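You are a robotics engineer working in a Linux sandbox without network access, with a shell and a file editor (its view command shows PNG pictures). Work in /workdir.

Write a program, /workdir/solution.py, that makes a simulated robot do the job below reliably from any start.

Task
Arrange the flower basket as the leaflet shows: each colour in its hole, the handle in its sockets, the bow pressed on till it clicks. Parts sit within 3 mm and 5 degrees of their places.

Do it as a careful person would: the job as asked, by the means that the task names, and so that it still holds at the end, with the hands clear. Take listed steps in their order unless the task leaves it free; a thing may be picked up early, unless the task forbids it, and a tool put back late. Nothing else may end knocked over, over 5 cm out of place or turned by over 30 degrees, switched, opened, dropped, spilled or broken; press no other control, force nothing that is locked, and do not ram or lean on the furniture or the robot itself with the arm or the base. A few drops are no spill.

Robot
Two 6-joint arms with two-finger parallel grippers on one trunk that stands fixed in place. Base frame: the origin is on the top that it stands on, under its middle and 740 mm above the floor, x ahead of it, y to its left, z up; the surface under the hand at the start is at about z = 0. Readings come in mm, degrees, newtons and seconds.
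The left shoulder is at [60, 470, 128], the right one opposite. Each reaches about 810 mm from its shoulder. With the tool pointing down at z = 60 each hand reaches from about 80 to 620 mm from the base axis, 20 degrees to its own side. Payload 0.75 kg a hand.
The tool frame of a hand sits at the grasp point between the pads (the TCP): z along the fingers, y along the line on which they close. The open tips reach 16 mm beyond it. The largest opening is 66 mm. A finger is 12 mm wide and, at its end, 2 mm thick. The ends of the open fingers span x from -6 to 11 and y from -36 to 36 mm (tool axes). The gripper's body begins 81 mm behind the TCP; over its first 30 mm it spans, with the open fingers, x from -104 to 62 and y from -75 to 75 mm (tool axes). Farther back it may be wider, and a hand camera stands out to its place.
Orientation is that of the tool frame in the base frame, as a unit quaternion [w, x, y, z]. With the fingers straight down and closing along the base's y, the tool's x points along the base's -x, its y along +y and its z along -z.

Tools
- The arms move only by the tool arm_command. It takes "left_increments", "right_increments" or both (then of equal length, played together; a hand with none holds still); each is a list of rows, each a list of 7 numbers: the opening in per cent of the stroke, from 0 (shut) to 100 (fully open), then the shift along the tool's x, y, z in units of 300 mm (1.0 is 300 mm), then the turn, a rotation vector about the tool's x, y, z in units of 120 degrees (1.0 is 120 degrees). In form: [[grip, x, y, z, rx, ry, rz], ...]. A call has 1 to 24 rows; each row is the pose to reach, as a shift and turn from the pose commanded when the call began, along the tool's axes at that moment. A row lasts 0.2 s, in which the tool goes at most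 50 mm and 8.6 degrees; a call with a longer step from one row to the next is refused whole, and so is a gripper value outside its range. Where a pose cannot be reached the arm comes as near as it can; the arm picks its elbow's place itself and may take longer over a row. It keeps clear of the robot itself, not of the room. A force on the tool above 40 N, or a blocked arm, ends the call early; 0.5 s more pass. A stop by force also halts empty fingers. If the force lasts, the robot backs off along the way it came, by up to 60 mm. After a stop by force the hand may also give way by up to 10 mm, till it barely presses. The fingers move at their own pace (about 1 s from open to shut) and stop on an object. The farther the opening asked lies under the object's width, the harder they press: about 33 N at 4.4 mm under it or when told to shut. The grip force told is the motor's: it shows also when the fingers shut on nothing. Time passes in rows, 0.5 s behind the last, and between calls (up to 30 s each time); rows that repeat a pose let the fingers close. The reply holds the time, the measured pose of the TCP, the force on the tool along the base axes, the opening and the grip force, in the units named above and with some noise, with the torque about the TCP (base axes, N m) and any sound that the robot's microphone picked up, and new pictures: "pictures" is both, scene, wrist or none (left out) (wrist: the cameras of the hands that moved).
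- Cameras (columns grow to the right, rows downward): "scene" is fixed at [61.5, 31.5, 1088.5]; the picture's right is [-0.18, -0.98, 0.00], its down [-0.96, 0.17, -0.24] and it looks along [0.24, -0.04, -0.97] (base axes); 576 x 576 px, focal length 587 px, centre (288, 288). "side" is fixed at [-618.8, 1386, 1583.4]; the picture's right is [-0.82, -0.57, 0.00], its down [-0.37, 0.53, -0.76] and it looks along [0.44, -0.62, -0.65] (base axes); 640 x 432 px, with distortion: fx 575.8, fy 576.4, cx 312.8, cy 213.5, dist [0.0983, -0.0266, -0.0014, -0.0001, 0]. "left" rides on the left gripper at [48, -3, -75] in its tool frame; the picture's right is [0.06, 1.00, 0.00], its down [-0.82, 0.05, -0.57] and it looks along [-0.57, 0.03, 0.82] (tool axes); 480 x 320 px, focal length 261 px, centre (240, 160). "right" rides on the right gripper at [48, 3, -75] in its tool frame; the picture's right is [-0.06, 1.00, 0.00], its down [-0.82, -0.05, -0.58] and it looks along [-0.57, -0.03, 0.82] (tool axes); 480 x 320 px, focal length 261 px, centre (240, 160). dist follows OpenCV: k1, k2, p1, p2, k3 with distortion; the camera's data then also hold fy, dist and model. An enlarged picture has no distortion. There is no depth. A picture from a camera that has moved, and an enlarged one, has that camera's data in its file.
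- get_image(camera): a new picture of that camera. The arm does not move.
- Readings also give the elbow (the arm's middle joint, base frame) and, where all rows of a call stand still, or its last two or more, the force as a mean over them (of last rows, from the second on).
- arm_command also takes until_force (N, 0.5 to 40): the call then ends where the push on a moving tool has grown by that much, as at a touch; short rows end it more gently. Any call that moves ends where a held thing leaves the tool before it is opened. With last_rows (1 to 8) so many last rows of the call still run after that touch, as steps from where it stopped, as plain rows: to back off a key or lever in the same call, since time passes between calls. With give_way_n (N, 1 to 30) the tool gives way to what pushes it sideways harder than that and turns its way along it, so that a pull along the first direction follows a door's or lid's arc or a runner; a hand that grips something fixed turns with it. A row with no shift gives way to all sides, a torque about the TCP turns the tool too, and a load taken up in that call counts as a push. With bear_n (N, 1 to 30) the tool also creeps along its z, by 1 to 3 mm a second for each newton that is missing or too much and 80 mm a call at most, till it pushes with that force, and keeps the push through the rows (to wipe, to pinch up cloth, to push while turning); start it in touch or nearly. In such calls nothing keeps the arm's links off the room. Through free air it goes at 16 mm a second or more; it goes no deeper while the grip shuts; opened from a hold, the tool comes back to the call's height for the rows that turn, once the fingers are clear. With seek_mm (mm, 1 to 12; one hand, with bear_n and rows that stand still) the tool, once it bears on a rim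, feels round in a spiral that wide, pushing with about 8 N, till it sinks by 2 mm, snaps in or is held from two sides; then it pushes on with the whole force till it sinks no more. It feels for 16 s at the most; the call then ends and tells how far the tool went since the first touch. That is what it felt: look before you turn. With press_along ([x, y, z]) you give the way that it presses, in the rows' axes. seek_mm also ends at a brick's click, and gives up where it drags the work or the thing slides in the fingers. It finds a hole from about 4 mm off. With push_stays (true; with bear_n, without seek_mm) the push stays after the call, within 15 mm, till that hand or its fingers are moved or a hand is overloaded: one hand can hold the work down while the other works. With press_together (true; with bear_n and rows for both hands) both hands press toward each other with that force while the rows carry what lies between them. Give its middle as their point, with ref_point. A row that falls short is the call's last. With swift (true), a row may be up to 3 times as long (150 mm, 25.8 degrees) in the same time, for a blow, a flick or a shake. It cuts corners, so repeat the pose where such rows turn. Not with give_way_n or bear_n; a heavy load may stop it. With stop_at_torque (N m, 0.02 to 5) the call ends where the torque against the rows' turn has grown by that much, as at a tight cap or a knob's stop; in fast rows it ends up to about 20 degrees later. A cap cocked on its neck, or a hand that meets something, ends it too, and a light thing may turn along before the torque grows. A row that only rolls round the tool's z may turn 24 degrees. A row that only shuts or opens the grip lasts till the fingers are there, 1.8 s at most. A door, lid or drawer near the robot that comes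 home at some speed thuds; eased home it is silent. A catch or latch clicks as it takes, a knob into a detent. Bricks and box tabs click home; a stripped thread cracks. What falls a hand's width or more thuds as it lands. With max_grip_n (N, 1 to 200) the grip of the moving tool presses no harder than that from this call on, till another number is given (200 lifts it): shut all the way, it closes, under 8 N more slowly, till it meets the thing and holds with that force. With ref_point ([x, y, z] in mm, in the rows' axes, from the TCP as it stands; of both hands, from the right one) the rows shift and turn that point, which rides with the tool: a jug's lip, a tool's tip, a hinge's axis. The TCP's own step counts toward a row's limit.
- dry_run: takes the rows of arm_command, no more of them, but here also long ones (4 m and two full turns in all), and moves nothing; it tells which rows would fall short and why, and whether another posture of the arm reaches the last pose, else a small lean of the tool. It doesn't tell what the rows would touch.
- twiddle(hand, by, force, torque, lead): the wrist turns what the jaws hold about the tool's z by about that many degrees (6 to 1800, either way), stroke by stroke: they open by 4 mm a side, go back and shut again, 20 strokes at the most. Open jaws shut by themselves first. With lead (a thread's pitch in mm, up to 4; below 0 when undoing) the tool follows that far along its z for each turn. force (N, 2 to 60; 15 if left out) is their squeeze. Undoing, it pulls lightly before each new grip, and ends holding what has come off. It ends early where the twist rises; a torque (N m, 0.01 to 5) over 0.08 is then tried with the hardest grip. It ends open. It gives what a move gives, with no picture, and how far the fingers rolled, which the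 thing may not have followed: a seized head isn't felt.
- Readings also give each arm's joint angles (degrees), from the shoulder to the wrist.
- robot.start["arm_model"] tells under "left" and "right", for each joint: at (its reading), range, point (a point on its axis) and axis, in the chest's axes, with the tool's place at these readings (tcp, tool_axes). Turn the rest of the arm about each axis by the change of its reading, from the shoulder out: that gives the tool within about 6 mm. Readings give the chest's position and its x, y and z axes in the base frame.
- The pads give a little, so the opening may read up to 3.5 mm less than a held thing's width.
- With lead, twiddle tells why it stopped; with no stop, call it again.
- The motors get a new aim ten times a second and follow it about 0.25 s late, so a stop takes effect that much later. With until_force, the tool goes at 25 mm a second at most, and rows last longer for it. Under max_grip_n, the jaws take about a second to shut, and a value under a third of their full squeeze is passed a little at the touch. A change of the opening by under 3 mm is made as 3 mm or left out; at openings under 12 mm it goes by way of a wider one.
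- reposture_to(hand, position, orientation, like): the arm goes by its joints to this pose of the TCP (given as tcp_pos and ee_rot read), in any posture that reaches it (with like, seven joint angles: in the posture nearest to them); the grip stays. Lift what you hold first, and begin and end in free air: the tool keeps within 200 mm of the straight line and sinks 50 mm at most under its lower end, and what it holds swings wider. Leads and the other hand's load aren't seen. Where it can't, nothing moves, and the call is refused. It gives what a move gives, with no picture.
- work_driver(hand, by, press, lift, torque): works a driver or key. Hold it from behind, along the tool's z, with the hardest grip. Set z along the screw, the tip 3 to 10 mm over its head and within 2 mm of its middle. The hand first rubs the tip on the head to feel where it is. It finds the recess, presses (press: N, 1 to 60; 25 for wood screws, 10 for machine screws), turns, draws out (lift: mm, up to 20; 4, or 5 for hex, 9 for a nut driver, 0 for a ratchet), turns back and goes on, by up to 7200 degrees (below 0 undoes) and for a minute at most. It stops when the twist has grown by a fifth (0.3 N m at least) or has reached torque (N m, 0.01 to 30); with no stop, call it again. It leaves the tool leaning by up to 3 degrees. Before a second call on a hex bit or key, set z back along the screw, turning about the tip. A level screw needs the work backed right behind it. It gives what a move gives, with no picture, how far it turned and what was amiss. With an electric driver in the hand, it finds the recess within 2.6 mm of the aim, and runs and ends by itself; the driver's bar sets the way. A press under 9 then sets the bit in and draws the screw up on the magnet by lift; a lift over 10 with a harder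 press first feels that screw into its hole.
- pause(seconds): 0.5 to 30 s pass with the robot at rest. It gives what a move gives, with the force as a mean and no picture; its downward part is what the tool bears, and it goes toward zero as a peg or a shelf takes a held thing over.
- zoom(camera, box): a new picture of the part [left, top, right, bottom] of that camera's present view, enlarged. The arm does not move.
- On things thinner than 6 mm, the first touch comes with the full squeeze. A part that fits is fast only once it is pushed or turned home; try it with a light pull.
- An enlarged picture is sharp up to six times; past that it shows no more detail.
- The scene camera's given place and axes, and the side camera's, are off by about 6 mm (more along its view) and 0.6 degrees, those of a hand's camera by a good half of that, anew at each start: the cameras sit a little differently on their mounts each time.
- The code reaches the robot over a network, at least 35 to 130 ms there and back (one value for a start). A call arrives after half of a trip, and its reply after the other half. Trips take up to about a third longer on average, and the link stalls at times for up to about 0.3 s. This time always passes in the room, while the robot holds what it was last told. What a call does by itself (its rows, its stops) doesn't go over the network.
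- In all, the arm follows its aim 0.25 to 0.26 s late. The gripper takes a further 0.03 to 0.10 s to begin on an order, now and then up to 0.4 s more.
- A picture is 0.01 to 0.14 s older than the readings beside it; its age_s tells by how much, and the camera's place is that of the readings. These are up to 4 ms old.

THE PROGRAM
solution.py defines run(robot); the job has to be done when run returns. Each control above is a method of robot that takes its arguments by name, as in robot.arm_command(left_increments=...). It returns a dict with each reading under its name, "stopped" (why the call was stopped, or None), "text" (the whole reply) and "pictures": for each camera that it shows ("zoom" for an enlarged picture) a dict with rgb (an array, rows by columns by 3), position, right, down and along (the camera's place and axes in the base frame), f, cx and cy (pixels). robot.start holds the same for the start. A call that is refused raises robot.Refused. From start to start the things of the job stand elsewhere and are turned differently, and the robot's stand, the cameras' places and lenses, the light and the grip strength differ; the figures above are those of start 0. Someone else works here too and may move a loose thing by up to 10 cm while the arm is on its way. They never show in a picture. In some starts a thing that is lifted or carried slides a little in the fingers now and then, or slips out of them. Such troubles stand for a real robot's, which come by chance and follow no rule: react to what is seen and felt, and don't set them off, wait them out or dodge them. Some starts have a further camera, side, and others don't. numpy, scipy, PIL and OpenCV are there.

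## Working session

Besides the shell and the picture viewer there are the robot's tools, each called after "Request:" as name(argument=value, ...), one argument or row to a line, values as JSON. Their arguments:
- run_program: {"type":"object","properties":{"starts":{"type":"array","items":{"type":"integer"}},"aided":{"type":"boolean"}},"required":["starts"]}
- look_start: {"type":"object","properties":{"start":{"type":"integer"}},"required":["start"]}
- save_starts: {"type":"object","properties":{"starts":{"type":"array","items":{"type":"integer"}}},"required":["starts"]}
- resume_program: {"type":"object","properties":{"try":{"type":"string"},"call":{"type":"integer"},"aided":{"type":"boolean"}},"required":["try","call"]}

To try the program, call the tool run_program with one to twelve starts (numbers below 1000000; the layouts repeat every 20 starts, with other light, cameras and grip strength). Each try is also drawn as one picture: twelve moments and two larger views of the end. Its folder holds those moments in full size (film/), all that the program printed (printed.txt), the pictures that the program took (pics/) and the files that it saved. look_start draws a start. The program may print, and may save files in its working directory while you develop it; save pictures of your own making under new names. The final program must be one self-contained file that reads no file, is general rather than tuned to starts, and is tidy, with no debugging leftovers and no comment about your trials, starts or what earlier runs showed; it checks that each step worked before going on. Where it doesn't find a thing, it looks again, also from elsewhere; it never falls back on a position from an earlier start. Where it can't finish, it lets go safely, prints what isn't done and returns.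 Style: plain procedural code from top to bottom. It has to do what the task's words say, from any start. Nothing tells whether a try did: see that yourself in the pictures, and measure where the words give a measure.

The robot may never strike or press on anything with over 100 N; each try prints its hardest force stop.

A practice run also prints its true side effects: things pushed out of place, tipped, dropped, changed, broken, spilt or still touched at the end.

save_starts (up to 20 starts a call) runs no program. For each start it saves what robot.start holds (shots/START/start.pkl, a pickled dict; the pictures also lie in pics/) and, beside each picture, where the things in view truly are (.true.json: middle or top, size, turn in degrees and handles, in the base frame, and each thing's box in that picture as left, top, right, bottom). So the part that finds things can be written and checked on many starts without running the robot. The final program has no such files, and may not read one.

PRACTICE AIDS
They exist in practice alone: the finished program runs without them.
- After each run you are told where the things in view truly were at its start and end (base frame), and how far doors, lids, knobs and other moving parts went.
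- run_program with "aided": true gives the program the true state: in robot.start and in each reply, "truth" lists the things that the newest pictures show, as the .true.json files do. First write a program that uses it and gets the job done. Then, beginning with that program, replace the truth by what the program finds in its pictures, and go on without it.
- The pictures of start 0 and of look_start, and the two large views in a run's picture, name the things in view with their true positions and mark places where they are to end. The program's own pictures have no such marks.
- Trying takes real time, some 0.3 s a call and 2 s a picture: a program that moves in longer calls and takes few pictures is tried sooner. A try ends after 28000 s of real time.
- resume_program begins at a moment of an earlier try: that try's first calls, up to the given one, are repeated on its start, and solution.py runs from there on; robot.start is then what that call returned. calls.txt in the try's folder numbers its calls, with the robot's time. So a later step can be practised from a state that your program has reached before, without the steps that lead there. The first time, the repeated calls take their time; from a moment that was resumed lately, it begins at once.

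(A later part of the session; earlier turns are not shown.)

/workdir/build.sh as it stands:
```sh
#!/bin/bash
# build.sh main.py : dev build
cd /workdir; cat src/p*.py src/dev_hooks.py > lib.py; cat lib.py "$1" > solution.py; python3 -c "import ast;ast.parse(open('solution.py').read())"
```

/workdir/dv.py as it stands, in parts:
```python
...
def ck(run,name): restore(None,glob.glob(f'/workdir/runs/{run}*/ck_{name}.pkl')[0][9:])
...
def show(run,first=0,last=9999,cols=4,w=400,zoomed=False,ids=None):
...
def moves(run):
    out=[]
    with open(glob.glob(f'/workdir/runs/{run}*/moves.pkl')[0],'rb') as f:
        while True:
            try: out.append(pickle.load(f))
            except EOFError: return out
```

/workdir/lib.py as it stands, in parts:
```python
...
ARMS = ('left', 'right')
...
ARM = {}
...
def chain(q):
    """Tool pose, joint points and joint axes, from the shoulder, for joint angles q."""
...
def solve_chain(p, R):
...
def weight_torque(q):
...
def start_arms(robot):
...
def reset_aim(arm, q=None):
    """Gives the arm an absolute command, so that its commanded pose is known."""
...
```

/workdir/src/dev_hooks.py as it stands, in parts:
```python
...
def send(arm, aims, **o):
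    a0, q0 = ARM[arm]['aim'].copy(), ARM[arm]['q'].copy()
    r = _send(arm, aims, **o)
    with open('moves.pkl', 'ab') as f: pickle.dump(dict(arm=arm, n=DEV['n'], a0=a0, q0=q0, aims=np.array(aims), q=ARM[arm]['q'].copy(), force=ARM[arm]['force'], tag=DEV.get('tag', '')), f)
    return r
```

Request:
run_program(
  starts=[8,2,5,13],
)

```text
start 8: the program ran to its end; ended at 659 s after 661 calls; force stops 0; side effects: none; picture: runs/021_start8/film.png
truly, at the start (base frame, mm): stem block middle [319.0, 329.0, 24.0], turned -176.0 degrees; red bud bunch middle [477.0, 397.0, 12.0], turned -20.0 degrees; yellow bud bunch middle [492.0, -323.0, 12.0], turned -28.0 degrees; blue bud bunch middle [549.0, -266.0, 8.0], turned -26.0 degrees; pink bud bunch middle [501.0, 113.0, 12.0], turned -78.0 degrees; white bud bunch middle [421.0, 225.0, 61.0], turned -90.0 degrees; purple bud bunch middle [421.0, -270.0, 61.0], turned -90.0 degrees; green bud bunch middle [419.0, 334.0, 61.0], turned -90.0 degrees; orange bud bunch middle [421.0, -160.0, 61.0], turned -90.0 degrees; basket handle middle [310.0, -245.0, 97.0], turned -90.0 degrees; ribbon bow middle [202.0, -229.0, 14.0], turned 177.0 degrees; cane flower basket middle [345.0, 5.0, 32.0], turned -90.0 degrees; grey parts board middle [345.0, 5.0, 19.0], turned -90.0 degrees; basket leaflet middle [630.0, 5.0, 133.0], turned -90.0 degrees
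truly, at the end (base frame, mm): stem block middle [344.0, 5.0, 46.0], turned 90.0 degrees; red bud bunch middle [477.0, 397.0, 12.0], turned -20.0 degrees; yellow bud bunch middle [492.0, -323.0, 12.0], turned -28.0 degrees; blue bud bunch middle [549.0, -266.0, 8.0], turned -26.0 degrees; pink bud bunch middle [501.0, 113.0, 12.0], turned -78.0 degrees; white bud bunch middle [421.0, 225.0, 61.0], turned -90.0 degrees; purple bud bunch middle [421.0, -270.0, 61.0], turned -90.0 degrees; green bud bunch middle [419.0, 334.0, 61.0], turned -90.0 degrees; orange bud bunch middle [421.0, -160.0, 61.0], turned -90.0 degrees; basket handle middle [345.0, 5.0, 113.0], turned -90.0 degrees; ribbon bow middle [345.0, 5.0, 198.0], turned -88.0 degrees
Not done: []

start 2: the program ran to its end; ended at 981 s after 789 calls; force stops 0; side effects: none; picture: runs/021_start2/film.png
truly, at the start (base frame, mm): stem block middle [236.0, 267.0, 24.0], turned -79.0 degrees; red bud bunch middle [426.0, 270.0, 14.0], turned 144.0 degrees; yellow bud bunch middle [409.0, -386.0, 12.0], turned -133.0 degrees; blue bud bunch middle [425.0, -241.0, 16.0], turned 131.0 degrees; pink bud bunch middle [421.0, -35.0, 14.0], turned -144.0 degrees; white bud bunch middle [371.0, 225.0, 61.0], turned -90.0 degrees; purple bud bunch middle [371.0, -270.0, 61.0], turned -90.0 degrees; green bud bunch middle [369.0, 334.0, 61.0], turned -90.0 degrees; orange bud bunch middle [371.0, -160.0, 61.0], turned -90.0 degrees; basket handle middle [260.0, -245.0, 97.0], turned -90.0 degrees; ribbon bow middle [58.0, -174.0, 8.0], turned 161.0 degrees; cane flower basket middle [295.0, 5.0, 32.0], turned -90.0 degrees; grey parts board middle [295.0, 5.0, 19.0], turned -90.0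 degrees; basket leaflet middle [581.0, 38.0, 133.0], turned -91.0 degrees
truly, at the end (base frame, mm): stem block middle [296.0, 4.0, 46.0], turned -90.0 degrees; red bud bunch middle [426.0, 270.0, 14.0], turned 144.0 degrees; yellow bud bunch middle [409.0, -386.0, 12.0], turned -133.0 degrees; blue bud bunch middle [425.0, -241.0, 16.0], turned 131.0 degrees; pink bud bunch middle [421.0, -35.0, 14.0], turned -144.0 degrees; white bud bunch middle [371.0, 225.0, 61.0], turned -90.0 degrees; purple bud bunch middle [372.0, -271.0, 61.0], turned -91.0 degrees; green bud bunch middle [369.0, 334.0, 61.0], turned -90.0 degrees; orange bud bunch middle [369.0, -161.0, 61.0], turned -88.0 degrees; basket handle middle [286.0, -432.0, 11.0], turned 154.0 degrees; ribbon bow middle [323.0, -356.0, 17.0], turned 154.0 degrees
Giving up: the handle is not where it was
Not done: ['handle', 'bow']

start 5: the program ran to its end; ended at 524 s after 526 calls; force stops 0; side effects: none; picture: runs/021_start5/film.png
truly, at the start (base frame, mm): stem block middle [276.0, 278.0, 24.0], turned 142.0 degrees; red bud bunch middle [453.0, 404.0, 12.0], turned -19.0 degrees; yellow bud bunch middle [357.0, -305.0, 14.0], turned 119.0 degrees; blue bud bunch middle [497.0, -358.0, 12.0], turned -44.0 degrees; pink bud bunch middle [459.0, 115.0, 14.0], turned -51.0 degrees; white bud bunch middle [421.0, 225.0, 61.0], turned -90.0 degrees; purple bud bunch middle [421.0, -270.0, 61.0], turned -90.0 degrees; green bud bunch middle [419.0, 334.0, 61.0], turned -90.0 degrees; orange bud bunch middle [421.0, -160.0, 61.0], turned -90.0 degrees; basket handle middle [310.0, -245.0, 97.0], turned -90.0 degrees; ribbon bow middle [97.0, -146.0, 8.0], turned -106.0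 degrees; cane flower basket middle [345.0, 5.0, 32.0], turned -90.0 degrees; grey parts board middle [345.0, 5.0, 19.0], turned -90.0 degrees; basket leaflet middle [620.0, 10.0, 133.0], turned -93.0 degrees
truly, at the end (base frame, mm): stem block middle [345.0, 6.0, 46.0], turned 90.0 degrees; red bud bunch middle [453.0, 404.0, 12.0], turned -18.0 degrees; yellow bud bunch middle [357.0, -305.0, 14.0], turned 119.0 degrees; blue bud bunch middle [497.0, -357.0, 12.0], turned -44.0 degrees; pink bud bunch middle [459.0, 115.0, 14.0], turned -51.0 degrees; white bud bunch middle [421.0, 225.0, 61.0], turned -90.0 degrees; purple bud bunch middle [421.0, -270.0, 61.0], turned -90.0 degrees; green bud bunch middle [419.0, 334.0, 61.0], turned -90.0 degrees; orange bud bunch middle [421.0, -160.0, 61.0], turned -90.0 degrees; basket handle middle [345.0, 5.0, 113.0], turned -90.0 degrees; ribbon bow middle [345.0, 5.0, 198.0], turned 90.0 degrees
Not done: []

start 13: the program ran to its end; ended at 508 s after 499 calls; force stops 0; side effects: none; picture: runs/021_start13/film.png
truly, at the start (base frame, mm): stem block middle [282.0, 334.0, 24.0], turned -122.0 degrees; red bud bunch middle [302.0, 179.0, 14.0], turned 161.0 degrees; yellow bud bunch middle [459.0, -398.0, 10.0], turned 24.0 degrees; blue bud bunch middle [298.0, -369.0, 14.0], turned 92.0 degrees; pink bud bunch middle [483.0, 53.0, 11.0], turned 99.0 degrees; white bud bunch middle [421.0, 225.0, 61.0], turned -90.0 degrees; purple bud bunch middle [421.0, -270.0, 61.0], turned -90.0 degrees; green bud bunch middle [419.0, 334.0, 61.0], turned -90.0 degrees; orange bud bunch middle [421.0, -160.0, 61.0], turned -90.0 degrees; basket handle middle [310.0, -245.0, 97.0], turned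 -90.0 degrees; ribbon bow middle [234.0, -278.0, 14.0], turned 110.0 degrees; cane flower basket middle [345.0, 5.0, 32.0], turned -90.0 degrees; grey parts board middle [345.0, 5.0, 19.0], turned -90.0 degrees; basket leaflet middle [630.0, 5.0, 133.0], turned -90.0 degrees
truly, at the end (base frame, mm): stem block middle [345.0, 6.0, 46.0], turned 90.0 degrees; red bud bunch middle [302.0, 179.0, 14.0], turned 161.0 degrees; yellow bud bunch middle [459.0, -398.0, 10.0], turned 24.0 degrees; blue bud bunch middle [298.0, -369.0, 14.0], turned 92.0 degrees; pink bud bunch middle [483.0, 53.0, 11.0], turned 99.0 degrees; white bud bunch middle [421.0, 225.0, 61.0], turned -90.0 degrees; purple bud bunch middle [421.0, -270.0, 61.0], turned -90.0 degrees; green bud bunch middle [419.0, 334.0, 61.0], turned -90.0 degrees; orange bud bunch middle [421.0, -160.0, 61.0], turned -90.0 degrees; basket handle middle [345.0, 6.0, 113.0], turned -90.0 degrees; ribbon bow middle [345.0, 6.0, 198.0], turned -90.0 degrees
Not done: []
```

```bash
cd /workdir && ./lg 021_start2 . 220 | awk '/CHECKPOINT handle real/{f=1} f' | grep -v 'hardest press\|travel\|shifts\|anchor' | head -120
```

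```text
[180 222s] CHECKPOINT handle real 241s
[184 227s] refit handle score 0.62 shares [0.9  0.86] p [ -35.84 -248.39  166.53] z [0.   0.02 1.  ] moved [-0.37  1.32 -3.01] 0.71
[184 227s] sits handle [ -36.58 -247.89  -17.31] [-1.05  0.09 -0.04]
[184 227s] plan handle -3.13 right [3. 0. 9.] [-0.26 -0.   -0.97] True
[189 236s] refit handle score 0.62 shares [0.87 0.89 0.88] p [ -35.62 -248.39  165.71] z [0.   0.02 1.  ] moved [ 0.22  0.   -0.82] 0.03
[197 244s] home_in 0 [ 0.06 -0.45  0.79] [-0.56 -0.07 -0.07]
[198 246s] width 9.3
[200 252s] bring handle -1.35
[206 265s] CHECKPOINT handle_over real 273s
[210 265s] load handle score 0.58 shares [0.95 0.91 0.88 0.88] in hand [3.8  0.11 7.5 ] change [ 0.76  0.64 -1.48] [ 1.1  -0.54 -0.07]
[210 265s] miss [ 2.34 -0.18 46.8   2.05 -0.18 47.77]
[215 268s] load handle score 0.49 shares [0.25 0.93 0.88 0.88] in hand [ 3.66 -0.13  7.44] change [-0.14 -0.24 -0.06] [-0.04 -0.   -0.02]
[215 268s] miss [-0.81  1.05 43.32 -0.9   1.05 44.14]
[227 279s] home_in 3 [-0.87 -1.81  1.92 -1.1  -1.84 -1.85] [-1.43  2.43  0.06]
[231 279s] load handle score 0.48 shares [0.   0.86 0.93 0.91] in hand [ 2.58 -0.46  7.48] change [-1.08 -0.33  0.04] [-0.01  0.1   0.15]
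[231 279s] miss [-0.5  -0.8  24.75 -0.89 -0.85 20.69]
[237 287s] home_in 0 [-1.15 -2.9   3.78 -1.53 -3.03 -2.93] [-2.54  3.53  0.07]
[241 287s] load handle score 0.45 shares [0.   0.82 0.63 0.6 ] in hand [ 1.21 -0.1   7.22] change [-1.37  0.36 -0.26] [-0.6  -0.1  -1.48]
[241 287s] miss [-0.15 -1.51 15.57 -4.11 -1.69  9.46]
[247 293s] load handle score 0.55 shares [0.95 0.94 0.95 0.94] in hand [ 4.11 -0.23  7.75] change [ 2.9  -0.13  0.53] [ 0.66 -2.14  1.15]
[247 293s] miss [-1.63  4.26 33.76  1.66  4.12 39.31]
[252 296s] load handle score 0.54 shares [0.97 0.93 0.89 0.86] in hand [ 3.43 -0.06  7.45] change [-0.68  0.17 -0.29] [ 0.17 -0.01  0.03]
[252 296s] miss [ 0.51 -0.18 42.97  0.75 -0.18 42.85]
[263 308s] home_in 3 [ 0.5   0.21  0.98  0.14  0.11 -4.85] [-2.21  0.58  0.13]
[267 308s] load handle score 0.53 shares [0.93 0.93 0.93 0.94] in hand [ 3.47 -0.22  7.33] change [ 0.04 -0.17 -0.13] [-0.1   0.15  0.1 ]
[267 308s] miss [ 0.75  0.02 23.82 -0.25 -0.11 17.58]
[272 314s] home_in 0 [ 0.65  0.26  2.81  0.15  0.22 -1.12] [-1.49  0.08  0.19]
[276 314s] load handle score 0.51 shares [0.92 0.79 0.77 0.43] in hand [ 2.7  -0.33  8.49] change [-0.77 -0.1   1.16] [0.66 1.14 0.59]
[276 314s] miss [ 0.84 -2.   14.94  2.93 -2.18  7.97]
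[276 314s] CHECKPOINT handle_in real 334s
[280 319s] home_in 0 [-0.8   0.1   1.81 -0.71  0.08 -0.51] [-0.88  0.56 -0.03]
[280 319s] down [-0.8   0.1   0.81 -0.71  0.08 -1.51] [ 1.1  3.7 -0.4] 
[282 320s] press [-0.49 -0.31  1.11 -0.46 -0.33 -1.14] [1.7 3.5 0. ] 9.1 
[283 321s] press [ 0.64  1.01 -0.15  0.66  1.   -1.82] [2.5 5.  2.9] 9.1 
[284 322s] press [ 1.29  2.15 -1.    1.19  2.15 -1.39] [2.6 6.  4.8] 9.1 
[285 323s] press [ 1.86  2.41 -1.22  1.85  2.41 -1.34] [2.4 4.7 5.7] 9.1 
[286 324s] press [ 2.42  3.5  -1.73  2.48  3.49 -0.9 ] [2.8 4.5 8.1] 9.1 
[287 324s] press [ 2.79  4.49 -2.23  2.63  4.48 -0.44] [2.4 4.6 8.1] 9.1 
[288 325s] press [ 3.68  4.9  -2.73  3.52  4.89 -0.48] [ 1.3  2.5 10.5] 9.1 
[292 325s] load handle score 0.45 shares [0.6  0.75 0.91 0.43] in hand [ 2.36 -0.79  8.16] change [-0.34 -0.47 -0.34] [-0.45  2.47  0.99]
[292 325s] miss [ 1.87 -1.24  1.    3.73 -1.31 -3.33]
[300 332s] refit handle score 0.51 shares [0.83 0.8  0.92 0.37] p [  0.7    2.11 183.29] z [-0.01  0.03  1.  ] moved [-2.74 -0.11  0.63] 1.13
[300 332s] sits handle [ 1.17  3.07 -0.54] [-1.72 -0.87 -0.81]
[309 346s] CHECKPOINT bow real 377s
[313 354s] refit bow score 0.81 shares [0.79 1.  ] p [-236.34 -179.01   -0.2 ] z [-0.06  0.03  1.  ] moved [-0.05  0.1  -1.53] 0.38
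[313 354s] sits bow [-236.97 -181.25 -188.49] [-2.62 -0.13 71.34]
[313 354s] plan bow -3.4 right [ 5.33  0.   19.19] [-0.26 -0.   -0.97] True
[318 362s] refit bow score 0.82 shares [0.92 0.79 1.  ] p [-236.59 -178.9     0.15] z [-0.04  0.02  1.  ] moved [-0.25  0.11  0.36] 1.09
[326 369s] home_in 0 [-0.58  0.45  0.49] [-0.51  0.92 -0.13]
[327 370s] width 13.8
[330 374s] load bow score 0.64 shares [0.82] in hand [ 5.04  0.19 17.87] change [-0.29 -0.05 -0.56] [ 1.04 -1.83  1.97]
[330 374s] bring bow -1.88
[335 386s] CHECKPOINT bow_over real 408s
[338 386s] load bow score 0.38 shares [0.   0.88 0.49] in hand [ 4.73  0.03 19.23] change [-0.31 -0.16  1.35] [ 0.73 -0.85 -0.46]
[338 386s] miss [ 0.3   0.8  21.16]
[341 389s] home_in 0 [-0.25  0.62  0.48] [ 0.19 -0.6   0.15]
[344 389s] load bow score 0.4 shares [0.   0.87 0.56] in hand [ 4.45 -0.11 19.74] change [-0.29 -0.14  0.51] [-0.52 -0.18 -0.02]
[344 389s] miss [-0.08  1.1  13.51]
[350 395s] home_in 0 [-0.73 -1.71  2.42] [-0.25  0.17 -0.13]
[353 395s] load bow score 0.4 shares [0.   0.89 0.48] in hand [ 4.09  0.05 19.97] change [-0.36  0.16  0.23] [-0.85 -0.05  0.17]
[353 395s] miss [-0.19 -1.12  4.56]
[353 395s] CHECKPOINT bow_in real 426s
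[355 398s] home_in 0 [1.05 0.51 2.39] [0.3  0.42 0.1 ]
[355 398s] down [1.07 0.46 1.4 ] [1.9 4.9 3.3] 
[357 399s] press [0.86 0.35 1.42] [2.1 4.4 6.7] 13.8 
[358 400s] press [1.13 0.33 1.17] [2.4 4.5 7.5] 13.8 
[359 401s] press [1.98 0.44 1.1 ] [2.5 2.3 8.8] 13.8 
[360 402s] press [2.01 0.44 0.97] [ 2.2  3.9 10.5] 13.8 
[361 403s] press [1.98 0.49 0.99] [ 2.5  3.3 12.3] 13.8 
[362 404s] press [2.05 0.5  0.98] [ 2.5  0.9 13. ] 13.8 
[363 405s] press [2.37 0.63 0.95] [ 1.1  0.3 15.3] 13.8 
[366 405s] load bow score 0.41 shares [0.   0.88 0.56] in hand [ 4.16  0.23 19.61] change [ 0.08  0.18 -0.36] [ 0.65  0.13 -0.04]
[366 405s] miss [0.75 0.46 1.31]
[373 411s] refit bow score 0.45 shares [0.   0.82 0.64] p [  1.21  -1.15 190.89] z [-0.12  0.12  0.99] moved [-0.44 -3.48  0.48] 8.76
[373 411s] sits bow [ 0.04 -2.83  2.44] [-5.61 -6.01  5.73]
[373 411s] TROUBLE the bow does not sit in its place
[381 421s] CHECKPOINT bow real 472s
[386 430s] refit bow score 0.81 shares [0.8  0.96] p [  1.14   0.83 191.49] z [-0.13 -0.01  0.99] moved [-0.06  1.98  0.6 ] 7.27
[386 430s] sits bow [-0.03 -0.85  3.04] [ 1.75 -6.95  3.88]
[386 430s] plan bow -4.67 left [ 5.33  0.   19.19] [-0.26 -0.   -0.97] True
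[393 446s] refit bow score 0.82 shares [0.89 0.8  0.96] p [  0.51   0.99 191.42] z [-0.08 -0.01  1.  ] moved [-0.63  0.16 -0.07] 2.99
[402 455s] home_in 1 [ 0.69  0.01 -0.75] [ 1.87  1.37 -0.28]
[403 456s] width 13.8
[406 460s] load bow score 0.66 shares [0.8] in hand [ 4.95  0.76 14.13] change [ 0.73 -0.11 -3.51] [-0.4  -1.96 -2.1 ]
[406 460s] bring bow -1.96
[411 468s] CHECKPOINT bow_over real 508s
[414 468s] load bow score 0.46 shares [0.   0.78 0.73] in hand [ 5.22 -0.03 13.64] change [ 0.28 -0.79 -0.5 ] [ 2.63 -0.69  1.85]
[414 468s] miss [ 1.05 -0.09 22.29]
[420 474s] home_in 2 [0.03 0.29 0.01] [ 0.46  0.33 -0.12]
[423 474s] load bow score 0.49 shares [0.   0.75 0.71] in hand [ 5.19 -0.18 13.66] change [-0.04 -0.15  0.02] [ 2.83  0.81 -1.42]
[423 474s] miss [ 0.45  0.19 13.51]
[429 480s] home_in 0 [-0.87  0.02  4.15] [ 0.53  0.72 -0.  ]
[432 480s] load bow score 0.58 shares [0.17 0.73 0.55] in hand [ 2.58  0.04 16.19] change [-2.6   0.22  2.53] [-3.78  2.52 -0.09]
[432 480s] miss [ 0.36 -3.22  4.66]
[432 480s] CHECKPOINT bow_in real 532s
[434 482s] home_in 0 [-1.76 -2.63  4.93] [ 1.2  -1.3   0.47]
[434 482s] down [-1.67 -2.77  3.88] [ 2.8 -5.3  7.7] 
[436 484s] text: heard: snap
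[436 484s] press [-2.24 -2.52  3.32] [ 2.2 -7.5  8.6] 13.8 heard: snap
[437 485s] press [-2.32 -2.6   3.4 ] [ 1.7 -4.9  8.5] 13.8 heard: snap
[438 486s] press [-2.16 -2.7   3.32] [ 0.7 -5.2 10.9] 13.8 heard: snap
[439 486s] press [-2.23 -2.7   3.4 ] [ 1.2 -2.9 12.6] 13.8 heard: snap
[440 487s] press [-2.16 -2.8   3.31] [-1.  -0.9 13.1] 13.8 heard: snap
[441 488s] press [-2.   -2.73  3.33] [-0.1 -1.6 15.6] 13.8 heard: snap
[442 489s] press [-1.89 -2.82  3.36] [ 0.5 -3.3 16.9] 13.8 heard: snap
[445 489s] load bow score 0.56 shares [0.   0.77 0.73] in hand [ 4.9   0.13 14.27] change [ 2.32  0.09 -1.91] [-1.66  0.12  1.07]
[445 489s] miss [-0.7  -0.28  4.64]
[452 496s] refit bow score 0.61 shares [0.83 0.74 0.74] p [ -0.39   1.36 190.71] z [-0.02 -0.08  1.  ] moved [ 2.72 -0.6  -2.33] 7.62
[452 496s] sits bow [ 1.88 -0.75  2.28] [ 5.92  0.02 -1.35]
[452 496s] TROUBLE the bow does not sit in its place
[460 505s] CHECKPOINT bow real 572s
[464 511s] refit bow score 0.8 shares [0.84 0.98] p [ -0.49   2.14 189.43] z [ 0.02 -0.11  0.99] moved [-0.1   0.78 -1.27] 2.64
[464 511s] sits bow [1.78 0.03 1.01] [ 7.56  2.11 -1.83]
[464 511s] plan bow -3.67 right [ 5.33  0.   19.19] [-0.26 -0.   -0.97] True
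[469 517s] refit bow score 0.79 shares [0.81 0.86 1.  ] p [ -0.4    2.45 189.5 ] z [ 0.01 -0.11  0.99] moved [0.09 0.32 0.06] 0.57
[479 526s] home_in 3 [-0.26 -0.64 -2.3 ] [-0.4   0.36  0.16]
[480 528s] width 13.8
[483 532s] load bow score 0.65 shares [0.87] in hand [ 3.63  0.05 17.26] change [ 0.05 -0.16 -0.52] [0.83 0.38 0.54]
[483 532s] bring bow -1.48
[489 545s] CHECKPOINT bow_over real 620s
```

```bash
cd /workdir && for s in 8 5 13; do echo == $s; ./lg 021_start$s . 150 | awk '/CHECKPOINT handle_over/{f=1} f' | grep -E 'miss |press|down|sits|TROUBLE|heard|width' | grep -v hardest; done
```

```text
== 8
[218 260s] miss [-0.57  0.89 39.38 -1.47  0.88 40.29]
[223 262s] miss [-1.42 -0.36 42.33 -1.64 -0.36 43.13]
[238 272s] miss [ 0.2   1.75 24.48  0.37  1.69 20.02]
[248 278s] miss [-0.99  0.3  17.41 -1.55  0.12 10.06]
[254 284s] miss [ 0.97  2.03 39.77  2.18  2.01 42.19]
[259 286s] miss [-0.68 -0.28 42.27 -1.05 -0.28 42.  ]
[274 296s] miss [ 0.21  1.02 24.66 -0.62  1.01 22.98]
[284 302s] miss [-0.04  0.1  15.77 -1.9   0.05 12.17]
[290 307s] miss [ 0.57  0.45 39.99  2.47  0.44 40.01]
[295 310s] miss [ 0.43  0.01 42.22  0.29  0.   41.55]
[310 320s] miss [ 0.85 -0.06 24.77  0.27 -0.08 22.51]
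[320 326s] miss [ 0.36 -0.28 15.28 -2.42 -0.36 10.97]
[326 332s] miss [ 2.66  3.74 37.91  4.12  3.67 42.21]
[331 335s] miss [-1.13 -0.07 41.56 -0.87 -0.07 41.4 ]
[346 345s] miss [-1.27 -0.27 24.07 -1.94 -0.36 18.75]
[352 351s] miss [-0.64  0.31 42.26 -0.93  0.31 42.35]
[357 352s] miss [ 0.38 -0.67 41.4   1.17 -0.67 41.14]
[372 363s] miss [-0.63 -0.29 23.29 -0.47 -0.31 21.18]
[382 369s] miss [-1.44 -0.09 12.25 -1.89 -0.1  10.12]
[386 373s] down [ 0.82  1.42  2.5  -0.2   1.41  1.05] [4.2 5.1 1.1] 
[388 375s] press [ 0.6   1.86  1.57 -0.14  1.86  0.68] [3.9 5.6 4.3] 10.1 
[389 376s] press [1.12 1.54 0.92 0.22 1.54 0.59] [3.5 3.3 6.5] 10.1 
[390 376s] press [1.7  1.8  0.62 1.04 1.8  0.63] [4.1 2.4 7.4] 10.1 
[391 377s] press [ 3.58  2.43 -0.2   3.1   2.43  0.79] [3.  2.7 9. ] 10.1 
[392 378s] press [ 4.51  2.86 -0.54  4.43  2.85  0.89] [2.1 0.  9.7] 10.1 
[393 379s] press [ 5.85  3.6  -0.79  5.96  3.59  1.31] [ 2.4  2.1 10.1] 10.1 
[394 380s] press [ 6.79  4.34 -1.38  7.3   4.31  1.51] [ 2.2 -1.  12.2] 10.1 
[398 380s] miss [-0.93  1.38  0.28 -0.01  1.38  0.28]
[406 386s] sits handle [-0.89  2.21  2.21] [-0.45 -0.3  -0.42]
[406 386s] TROUBLE the handle does not sit in its place
[419 406s] sits handle [-0.13  3.83  3.82] [-0.85 -0.6  -0.44]
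[434 428s] width 10.8
[446 443s] miss [-2.   -0.19 41.6  -0.43 -0.16 39.42]
[451 446s] miss [-0.85  0.25 41.47  0.39  0.25 41.32]
[466 457s] miss [-1.92 -1.6  22.51 -2.74 -1.6  23.33]
[472 462s] miss [ 0.85  0.08 42.79  1.1   0.09 42.44]
[477 464s] miss [ 0.45 -0.59 41.2   0.56 -0.59 41.42]
[491 474s] miss [-0.15 -0.3  22.1  -0.8  -0.3  22.87]
[501 480s] miss [-0.76 -0.14 11.05 -0.62 -0.14 12.06]
[505 484s] down [ 1.26  0.48 -0.42  0.32  0.49  0.43] [ 3.1 -5.4  2.8] 
[507 486s] press [ 1.96 -0.7  -0.92  1.27 -0.69  0.83] [ 3.7 -3.6  5.2] 10.8 
[508 486s] press [ 2.17 -2.07 -1.45  2.12 -2.05  1.45] [ 2.8 -2.9  5.2] 10.8 
[509 487s] press [ 2.83 -3.01 -1.79  3.34 -2.97  1.81] [ 1.6 -3.   8.2] 10.8 
[510 488s] press [ 2.93 -4.25 -2.42  3.57 -4.18  2.27] [ 2.4 -3.3  8.6] 10.8 
[511 489s] press [ 3.79 -5.03 -2.8   4.79 -4.93  2.57] [ 2.1 -2.2  9.4] 10.8 
[512 490s] press [ 4.61 -6.02 -3.51  5.85 -5.88  2.72] [ 1.9 -2.5 10.7] 10.8 
[513 491s] press [ 5.74 -7.06 -4.08  6.92 -6.89  3.14] [ 1.8 -2.1 12.3] 10.8 
[517 491s] miss [-0.88 -0.83  0.48 -0.98 -0.83  0.4 ]
[525 497s] sits handle [0.5  0.25 2.18] [-0.58  0.45 -0.07]
[538 515s] sits bow [-144.48 -235.32 -184.84] [ 0.5  10.8  79.97]
[538 515s] TROUBLE the hands cannot get at the bow
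[549 525s] sits bow [-144.39 -234.96 -184.98] [ 0.7   8.81 79.4 ]
[549 525s] TROUBLE the hands cannot get at the bow
[560 535s] sits bow [-144.47 -235.05 -184.71] [ 1.18  9.15 80.15]
[575 560s] width 14.0
[604 602s] width 13.6
[617 622s] miss [-1.52  0.42 19.1 ]
[624 626s] miss [-0.09  1.   13.92]
[633 632s] miss [-0.76  0.27  3.19]
[634 633s] down [-0.86  0.37  1.87] [4.6 8.4 2.7] 
[636 635s] press [-1.72  0.86  1.42] [4.3 8.  5.3] 13.6 
[637 636s] press [-2.8   0.89  1.25] [3.1 7.3 5.8] 13.6 
[638 637s] press [-3.62  0.89  1.18] [2.7 5.8 5.2] 13.6 
[639 638s] press [-4.17  0.89  1.08] [0.7 4.2 4.6] 13.6 
[640 638s] text: heard: snap
[640 638s] press [-3.6   1.17 -0.95] [2.3 4.9 9.1] 13.6 heard: snap
[641 639s] press [-4.67  1.27 -1.05] [-0.2  0.8  6.4] 13.6 heard: snap
[642 640s] press [-4.9   1.4  -1.23] [ 2.   4.4 11.6] 13.6 heard: snap
[645 640s] miss [-3.01  0.99 -0.88]
[652 646s] sits bow [ 0.19  0.11 -0.46] [ 2.03 -1.11  3.09]
== 5
[231 253s] miss [-1.8   1.57 43.02 -2.48  1.57 44.46]
[236 255s] miss [-2.11 -1.44 39.48 -2.95 -1.44 38.22]
[250 264s] miss [ 0.51  1.09 25.31  0.02  1.08 24.76]
[261 271s] miss [-0.23  0.64 19.14  0.27  0.64 18.61]
[267 277s] miss [-0.44 -0.81 45.55  0.32 -0.81 45.06]
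[272 280s] miss [-1.1  -0.35 41.21 -0.35 -0.36 40.93]
[287 290s] miss [ 0.01 -0.01 24.46 -0.77 -0.02 24.81]
[298 297s] miss [-2.01  0.41  9.87 -1.72  0.41 10.11]
[301 300s] down [0.6  0.25 0.53 0.13 0.25 0.65] [3.3 4.9 1.3] 
[303 302s] press [ 1.03  1.06 -1.32  0.91  1.06 -0.56] [4.1 5.4 3.7] 10.1 
[304 303s] press [ 1.78  1.54 -1.45  1.48  1.54 -0.28] [3.4 5.5 4.6] 10.1 
[305 304s] press [ 2.44  2.51 -2.04  2.4   2.49  0.01] [2.9 3.8 5.8] 10.1 
[306 305s] press [ 3.23  2.98 -2.14  3.47  2.96  0.4 ] [2.8 2.9 6.4] 10.1 
[307 306s] press [ 3.9   3.98 -2.68  4.5   3.94  0.81] [2.4 3.9 8.3] 10.1 
[308 306s] press [ 5.88  4.88 -3.08  7.13  4.81  1.13] [2.1 2.5 9.3] 10.1 
[309 307s] press [ 7.74  5.65 -3.35  9.28  5.56  1.55] [ 2.   1.7 10.3] 10.4 
[313 307s] miss [ 3.97 -4.81  5.18  3.49 -5.09 -3.99]
[321 314s] sits handle [-2.    7.21  2.65] [-3.99 -1.32 -0.27]
[321 314s] TROUBLE the handle does not sit in its place
[334 332s] sits handle [-0.13  5.39  2.52] [-3.67 -0.2  -0.24]
[349 352s] width 10.7
[361 368s] miss [-3.34  8.23 43.72 -3.57  8.61 33.06]
[366 371s] miss [ 1.51 -0.27 42.23 -0.55 -0.25 41.09]
[381 381s] miss [-2.17  0.07 22.44  3.62  0.18 21.75]
[387 387s] miss [ 0.9  -0.2  43.53  1.06 -0.2  43.67]
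[392 389s] miss [-0.08  0.64 42.42 -0.3   0.64 42.23]
[407 399s] miss [ 0.4   0.03 23.47 -0.06  0.03 24.18]
[417 406s] miss [-1.32  0.27 12.03 -3.38  0.28 11.9 ]
[421 410s] down [-0.23  0.38  1.58 -1.08  0.39  1.91] [ 0.4 -2.5  1.4] 
[423 412s] press [ 0.18 -0.82 -0.85  0.17 -0.82  0.16] [ 1.3 -4.   3.4] 10.7 
[424 412s] press [ 0.74 -1.78 -1.36  1.02 -1.77  0.53] [ 3.6 -3.8  5.4] 10.7 
[425 413s] press [ 0.58 -2.63 -1.77  1.07 -2.6   0.99] [ 2.4 -3.7  6.2] 10.7 
[426 414s] press [ 1.04 -3.81 -2.28  1.98 -3.76  1.52] [ 1.7 -3.5  7.3] 10.7 
[427 415s] press [ 3.16 -4.84 -2.64  4.35 -4.76  2.09] [ 1.1 -3.5  9.5] 10.7 
[428 416s] press [ 4.28 -5.84 -3.18  5.45 -5.73  2.42] [ 1.  -1.4  9.1] 10.7 
[429 417s] press [ 5.44 -6.44 -3.38  6.8  -6.31  2.84] [ 0.7 -1.7 10.5] 10.7 
[433 417s] miss [-0.29  0.24  0.53 -0.82  0.25  0.21]
[441 424s] sits handle [-0.11  0.5   1.27] [-0.12 -0.15  0.33]
[454 443s] sits bow [-246.88 -150.76 -190.31] [  0.28  -0.94 -18.32]
[468 458s] width 13.6
[481 481s] miss [-0.45 -0.9  23.33]
[488 485s] miss [-0.07 -0.   14.19]
[497 492s] miss [ 0.05 -0.52  5.01]
[499 494s] down [ 0.36 -0.25  4.03] [2.1 3.7 6.8] 
[501 496s] press [ 0.18 -0.28  4.05] [3.5 3.2 6.7] 13.6 
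[502 497s] press [ 0.55 -0.22  3.71] [2.8 2.5 7.7] 13.6 
[503 497s] press [ 0.41 -0.11  3.45] [1.8 3.3 8.5] 13.6 
[504 498s] text: heard: snap
[504 498s] press [ 0.4  -0.21  3.23] [ 2.   0.9 10.2] 13.9 heard: snap
[505 499s] press [0.4  0.05 3.07] [ 0.5 -0.2 10.4] 13.9 heard: snap
[506 500s] press [0.26 0.04 3.04] [ 0.1 -0.6 11.1] 13.9 heard: snap
[507 501s] press [0.66 0.15 2.89] [-0.4 -0.2 12.5] 13.9 heard: snap
[510 501s] miss [ 0.24 -0.41  2.76]
[517 507s] sits bow [ 0.66 -1.51  0.75] [-5.67 -2.57  0.24]
== 13
[224 248s] miss [-1.81 -2.33 43.55 -1.87 -2.37 39.82]
[229 250s] miss [-1.31 -1.23 40.46 -1.4  -1.23 40.1 ]
[243 258s] miss [ 0.4  -2.32 20.98 -1.06 -2.33 20.25]
[249 263s] miss [-0.72 -1.   42.52  0.02 -1.01 42.08]
[254 265s] miss [ 0.5   0.02 41.42  0.38  0.02 41.48]
[269 274s] miss [-0.04 -1.02 22.92 -0.6  -1.03 21.74]
[279 279s] miss [-0.57  0.22 10.97  0.1   0.22 10.73]
[283 283s] down [0.67 0.28 0.87 0.4  0.28 0.72] [2.5 4.1 1.5] 
[285 285s] press [0.33 0.47 0.34 0.08 0.47 0.26] [3.8 4.4 2.6] 10.6 
[286 285s] press [ 0.24  1.7  -0.33  0.04  1.7   0.62] [3.3 4.  6. ] 10.6 
[287 286s] press [ 1.3   2.82 -0.78  1.23  2.81  1.16] [2.5 3.9 5.9] 10.6 
[288 287s] press [ 1.89  3.92 -1.29  2.28  3.89  1.59] [4.  3.  6.9] 10.6 
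[289 288s] press [ 2.57  4.57 -1.6   3.15  4.53  1.85] [2.4 0.7 8.5] 10.6 
[290 289s] press [ 3.39  5.25 -1.86  4.12  5.19  2.16] [ 2.4  0.5 10.5] 10.6 
[291 289s] press [ 4.66  5.88 -2.86  5.35  5.81  1.66] [ 2.2  0.7 10.5] 10.6 
[295 289s] miss [-0.1   0.83  0.02  0.34  0.83 -0.55]
[303 295s] sits handle [0.51 2.16 0.4 ] [-0.42  0.34 -0.25]
[316 314s] sits bow [-112.18 -285.07 -182.82] [ 0.06  7.35 20.87]
[316 314s] TROUBLE the hands cannot get at the bow
[327 324s] sits bow [-111.1  -283.86 -183.29] [ 3.76  1.39 20.89]
[332 332s] TROUBLE the bow is not where it was
[385 407s] sits bow [-108.34 -194.88 -183.02] [ 2.91  0.35 25.65]
[399 422s] width 13.8
[412 444s] miss [-1.46 -0.37 17.68]
[419 448s] miss [ 0.91  0.29 13.33]
[428 453s] miss [1.02 0.38 9.81]
[433 458s] miss [-0.87 -0.45 24.42]
[441 462s] miss [-0.32 -0.26 13.6 ]
[450 468s] miss [0.78 0.37 9.63]
[455 472s] miss [-0.56 -0.4  20.47]
[462 476s] miss [ 0.41  0.47 12.29]
[470 480s] miss [ 0.26 -1.09  3.79]
[472 482s] down [ 1.95 -0.5   1.11] [2.1 1.5 8.1] 
[474 484s] text: heard: snap
[474 484s] press [ 1.69 -0.3   0.85] [ 2.1 -0.2 10.1] 13.8 heard: snap
[475 485s] press [ 1.79 -0.09  0.83] [ 0.7  0.5 11.2] 13.8 heard: snap
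[476 485s] press [1.74 0.22 0.45] [ 1.5 -1.3 12. ] 13.8 heard: snap
[477 486s] press [1.59 0.33 0.25] [ 1.8 -0.7 12. ] 13.8 heard: snap
[478 487s] press [1.6  0.43 0.28] [ 2.1 -2.3 13.5] 13.9 heard: snap
[479 488s] press [2.09 0.5  0.27] [-0.1 -2.6 15.5] 13.9 heard: snap
[480 488s] press [2.24 0.6  0.05] [-0.2 -3.2 15.7] 14.0 heard: snap
[483 488s] miss [ 1.04 -0.07  0.83]
[490 494s] sits bow [ 0.9  -0.83  1.04] [-4.27 -2.54 -0.48]
```

```bash
cd /workdir && python3 -c "
from dv import *
show('021_start2',ids=[313,318,330,337,338,343,344,353,366,372,373,386],cols=4,w=380)"
```

```text
(no output)
```

View /workdir/pics/a.png

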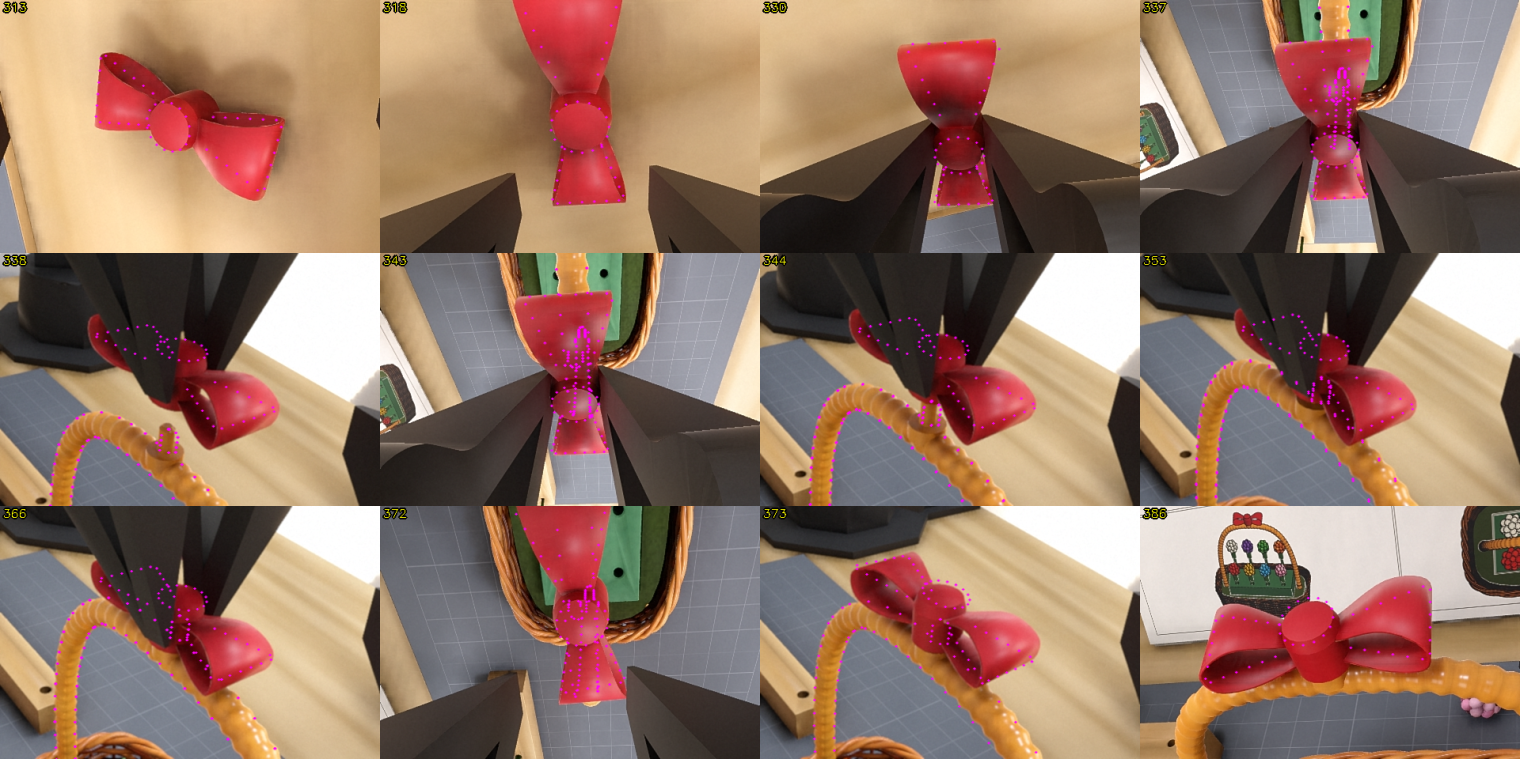

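```bash
cd /workdir && cat > t30.py <<'E'
from dv import *
from scipy.optimize import least_squares
rows=[];F=[]
for run in ('021_start2','021_start5','021_start8','021_start13'):
    ck(run,'bow')
    log=open(glob.glob(f'runs/{run}*/log.txt')[0]).read().splitlines()
    ns={int(l[1:].split()[0]) for l in log if '] press' in l or '] down' in l}
    r=[];f=[]
    for m in moves(run):
        p,R,P,A=chain(m['q'])
        J=np.hstack([np.cross(A,p-P),A]).T   # 6x6 per rad, mm
        G=np.linalg.inv(J.T)[:3]  # force per joint torque (N per Nmm)
        e=m['aims'][-1]-m['q']
        w=weight_torque(m['q'])
        if len(m['aims'])==1 and abs(e).max()<12:
            r.append(np.hstack([-G*e*1000,G*w*1000]));f.append(m['force'])
    r=np.vstack(r);f=np.concatenate(f)
    x=np.linalg.lstsq(r[:,[0,1,2,3,4,5,7,8,9,10]],f,rcond=None)[0]
    print(run,len(f),'k Nm/deg',x[:6],'grav',x[6:],'res',np.std(r[:,[0,1,2,3,4,5,7,8,9,10]]@x-f),np.std(f))
E
python3 t30.py; python3 - <<'E'
import pickle
st=pickle.load(open('/workdir/shots/2/start.pkl','rb')); print(st.keys())
E
```

```text
021_start2 528 k Nm/deg [ 0.7   0.87  0.89 -0.77 -2.32 -0.25] grav [-0.2  -0.26  2.88  1.23] res 1.9714948026469141 3.7428547198667657
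021_start5 501 k Nm/deg [ 0.61  0.92  0.49 -1.66 -1.35  0.29] grav [-0.2  -0.26  0.94  0.91] res 1.590646090850488 3.2101951229914945
021_start8 687 k Nm/deg [ 0.29  0.61  0.73 -1.97 -1.79  0.3 ] grav [-0.08 -0.13  3.21  1.89] res 1.90486950866689 3.6511130266686065
021_start13 393 k Nm/deg [ 0.94  1.31  1.02 -2.47 -1.68  0.02] grav [-0.29 -0.32  1.33  0.93] res 1.9387266663878635 3.0403798086900586
dict_keys(['stopped', 'text', 'time_s', 'left_tcp_pos', 'left_ee_rot', 'left_force', 'left_wrist_torque', 'left_grip_width', 'left_gripper_force', 'left_joint angles', 'left_elbow', 'right_tcp_pos', 'right_ee_rot', 'right_force', 'right_wrist_torque', 'right_grip_width', 'right_gripper_force', 'right_joint angles', 'right_elbow', 'chest position', 'chest axes', 'pictures', 'arm_model'])
```

```bash
cd /workdir && sed -i "s/force=ARM\[arm\]\['force'\], tag/force=ARM[arm]['force'], torque=np.array(DEV['last'][arm + '_wrist_torque']), tag/" src/dev_hooks.py && ./lg 021_start2 'CHECKPOINT bow' | head -5; cat > e11.py <<'E'


def run(robot):
    start_arms(robot)
    rnd = np.random.default_rng(1)
    for arm in ARMS:
        p, R = chain(ARM[arm]['q'])[:2]
        reset_aim(arm, solve_chain(p * [0.93, 0.93, 0] + Z * max(p[2], 140), R))
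        a0 = ARM[arm]['aim'].copy()
        for i in range(24):
            a = a0 + rnd.uniform(-1.2, 1.2, 6)
            send(arm, [a, a, a])
E
./build.sh e11.py
```

```text
[309 346s] CHECKPOINT bow real 377s
[335 386s] CHECKPOINT bow_over real 408s
[353 395s] CHECKPOINT bow_in real 426s
[381 421s] CHECKPOINT bow real 472s
[411 468s] CHECKPOINT bow_over real 508s
```

Request:
run_program(
  starts=[2,5],
)

```text
start 2: the program ran to its end; ended at 62 s after 50 calls; force stops 0; side effects: none; picture: runs/022_start2/film.png
truly, at the start (base frame, mm): stem block middle [236.0, 267.0, 24.0], turned -79.0 degrees; red bud bunch middle [426.0, 270.0, 14.0], turned 144.0 degrees; yellow bud bunch middle [409.0, -386.0, 12.0], turned -133.0 degrees; blue bud bunch middle [425.0, -241.0, 16.0], turned 131.0 degrees; pink bud bunch middle [421.0, -35.0, 14.0], turned -144.0 degrees; white bud bunch middle [371.0, 225.0, 61.0], turned -90.0 degrees; purple bud bunch middle [371.0, -270.0, 61.0], turned -90.0 degrees; green bud bunch middle [369.0, 334.0, 61.0], turned -90.0 degrees; orange bud bunch middle [371.0, -160.0, 61.0], turned -90.0 degrees; basket handle middle [260.0, -245.0, 97.0], turned -90.0 degrees; ribbon bow middle [58.0, -174.0, 8.0], turned 161.0 degrees; cane flower basket middle [295.0, 5.0, 32.0], turned -90.0 degrees; grey parts board middle [295.0, 5.0, 19.0], turned -90.0 degrees; basket leaflet middle [581.0, 38.0, 133.0], turned -91.0 degrees
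truly, at the end (base frame, mm): stem block middle [236.0, 267.0, 24.0], turned -79.0 degrees; red bud bunch middle [426.0, 270.0, 14.0], turned 144.0 degrees; yellow bud bunch middle [409.0, -386.0, 12.0], turned -133.0 degrees; blue bud bunch middle [425.0, -241.0, 16.0], turned 131.0 degrees; pink bud bunch middle [421.0, -35.0, 14.0], turned -144.0 degrees; white bud bunch middle [371.0, 225.0, 61.0], turned -90.0 degrees; purple bud bunch middle [371.0, -270.0, 61.0], turned -90.0 degrees; green bud bunch middle [369.0, 334.0, 61.0], turned -90.0 degrees; orange bud bunch middle [371.0, -160.0, 61.0], turned -90.0 degrees; basket handle middle [260.0, -245.0, 97.0], turned -90.0 degrees; ribbon bow middle [58.0, -174.0, 8.0], turned 161.0 degrees; cane flower basket middle [295.0, 5.0, 32.0], turned -90.0 degrees; grey parts board middle [295.0, 5.0, 19.0], turned -90.0 degrees; basket leaflet middle [581.0, 38.0, 133.0], turned -91.0 degrees

start 5: the program ran to its end; ended at 61 s after 50 calls; force stops 0; side effects: none; picture: runs/022_start5/film.png
truly, at the start (base frame, mm): stem block middle [276.0, 278.0, 24.0], turned 142.0 degrees; red bud bunch middle [453.0, 404.0, 12.0], turned -19.0 degrees; yellow bud bunch middle [357.0, -305.0, 14.0], turned 119.0 degrees; blue bud bunch middle [497.0, -358.0, 12.0], turned -44.0 degrees; pink bud bunch middle [459.0, 115.0, 14.0], turned -51.0 degrees; white bud bunch middle [421.0, 225.0, 61.0], turned -90.0 degrees; purple bud bunch middle [421.0, -270.0, 61.0], turned -90.0 degrees; green bud bunch middle [419.0, 334.0, 61.0], turned -90.0 degrees; orange bud bunch middle [421.0, -160.0, 61.0], turned -90.0 degrees; basket handle middle [310.0, -245.0, 97.0], turned -90.0 degrees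; ribbon bow middle [97.0, -146.0, 8.0], turned -106.0 degrees; cane flower basket middle [345.0, 5.0, 32.0], turned -90.0 degrees; grey parts board middle [345.0, 5.0, 19.0], turned -90.0 degrees; basket leaflet middle [620.0, 10.0, 133.0], turned -93.0 degrees
truly, at the end (base frame, mm): stem block middle [276.0, 278.0, 24.0], turned 142.0 degrees; red bud bunch middle [453.0, 404.0, 12.0], turned -19.0 degrees; yellow bud bunch middle [357.0, -305.0, 14.0], turned 119.0 degrees; blue bud bunch middle [497.0, -358.0, 12.0], turned -44.0 degrees; pink bud bunch middle [459.0, 115.0, 14.0], turned -51.0 degrees; white bud bunch middle [421.0, 225.0, 61.0], turned -90.0 degrees; purple bud bunch middle [421.0, -270.0, 61.0], turned -90.0 degrees; green bud bunch middle [419.0, 334.0, 61.0], turned -90.0 degrees; orange bud bunch middle [421.0, -160.0, 61.0], turned -90.0 degrees; basket handle middle [310.0, -245.0, 97.0], turned -90.0 degrees; ribbon bow middle [97.0, -146.0, 8.0], turned -106.0 degrees; cane flower basket middle [345.0, 5.0, 32.0], turned -90.0 degrees; grey parts board middle [345.0, 5.0, 19.0], turned -90.0 degrees; basket leaflet middle [620.0, 10.0, 133.0], turned -93.0 degrees
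```

```bash
cd /workdir && cat > t31.py <<'E'
from dv import *
for run in ('022_start2','022_start5'):
  for arm in ARMS:
    T=[];E=[];W=[]
    for m in moves(run):
        if m['arm']!=arm: continue
        p,R,P,A=chain(m['q'])
        tau=np.cross(A,p-P)@m['force']/1000+A@m['torque']
        T.append(tau);E.append(m['aims'][-1]-m['q']);W.append(weight_torque(m['q']))
    T,E,W=map(np.array,(T,E,W))
    out=[]
    for j in range(6):
        x=np.polyfit(E[:,j],T[:,j],1); out.append((round(-x[0],2),round(np.std(np.polyval(x,E[:,j])-T[:,j]),2),round(np.std(T[:,j]),2),round(np.std(E[:,j]),2)))
    print(run,arm,' '.join(str(tuple(map(float,o))) for o in out))
E
python3 t31.py
```

```text
022_start2 left (1.17, 0.22, 0.32, 0.2) (0.06, 0.57, 0.57, 0.5) (-0.31, 1.03, 1.03, 0.38) (0.08, 0.13, 0.13, 0.16) (2.39, 0.57, 0.85, 0.27) (0.14, 0.03, 0.04, 0.24)
022_start2 right (0.45, 0.17, 0.21, 0.28) (0.11, 0.34, 0.34, 0.41) (1.68, 0.46, 0.86, 0.44) (-0.06, 0.13, 0.13, 0.11) (0.98, 0.43, 0.46, 0.16) (0.11, 0.02, 0.04, 0.3)
022_start5 left (0.36, 0.23, 0.24, 0.18) (0.35, 0.52, 0.57, 0.61) (0.49, 0.76, 0.81, 0.55) (0.17, 0.1, 0.1, 0.15) (0.07, 0.69, 0.69, 0.3) (0.12, 0.03, 0.04, 0.28)
022_start5 right (0.47, 0.21, 0.24, 0.27) (0.12, 0.32, 0.33, 0.48) (1.56, 0.5, 0.86, 0.45) (-0.17, 0.13, 0.13, 0.11) (-0.01, 0.53, 0.53, 0.24) (0.14, 0.03, 0.06, 0.31)
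```

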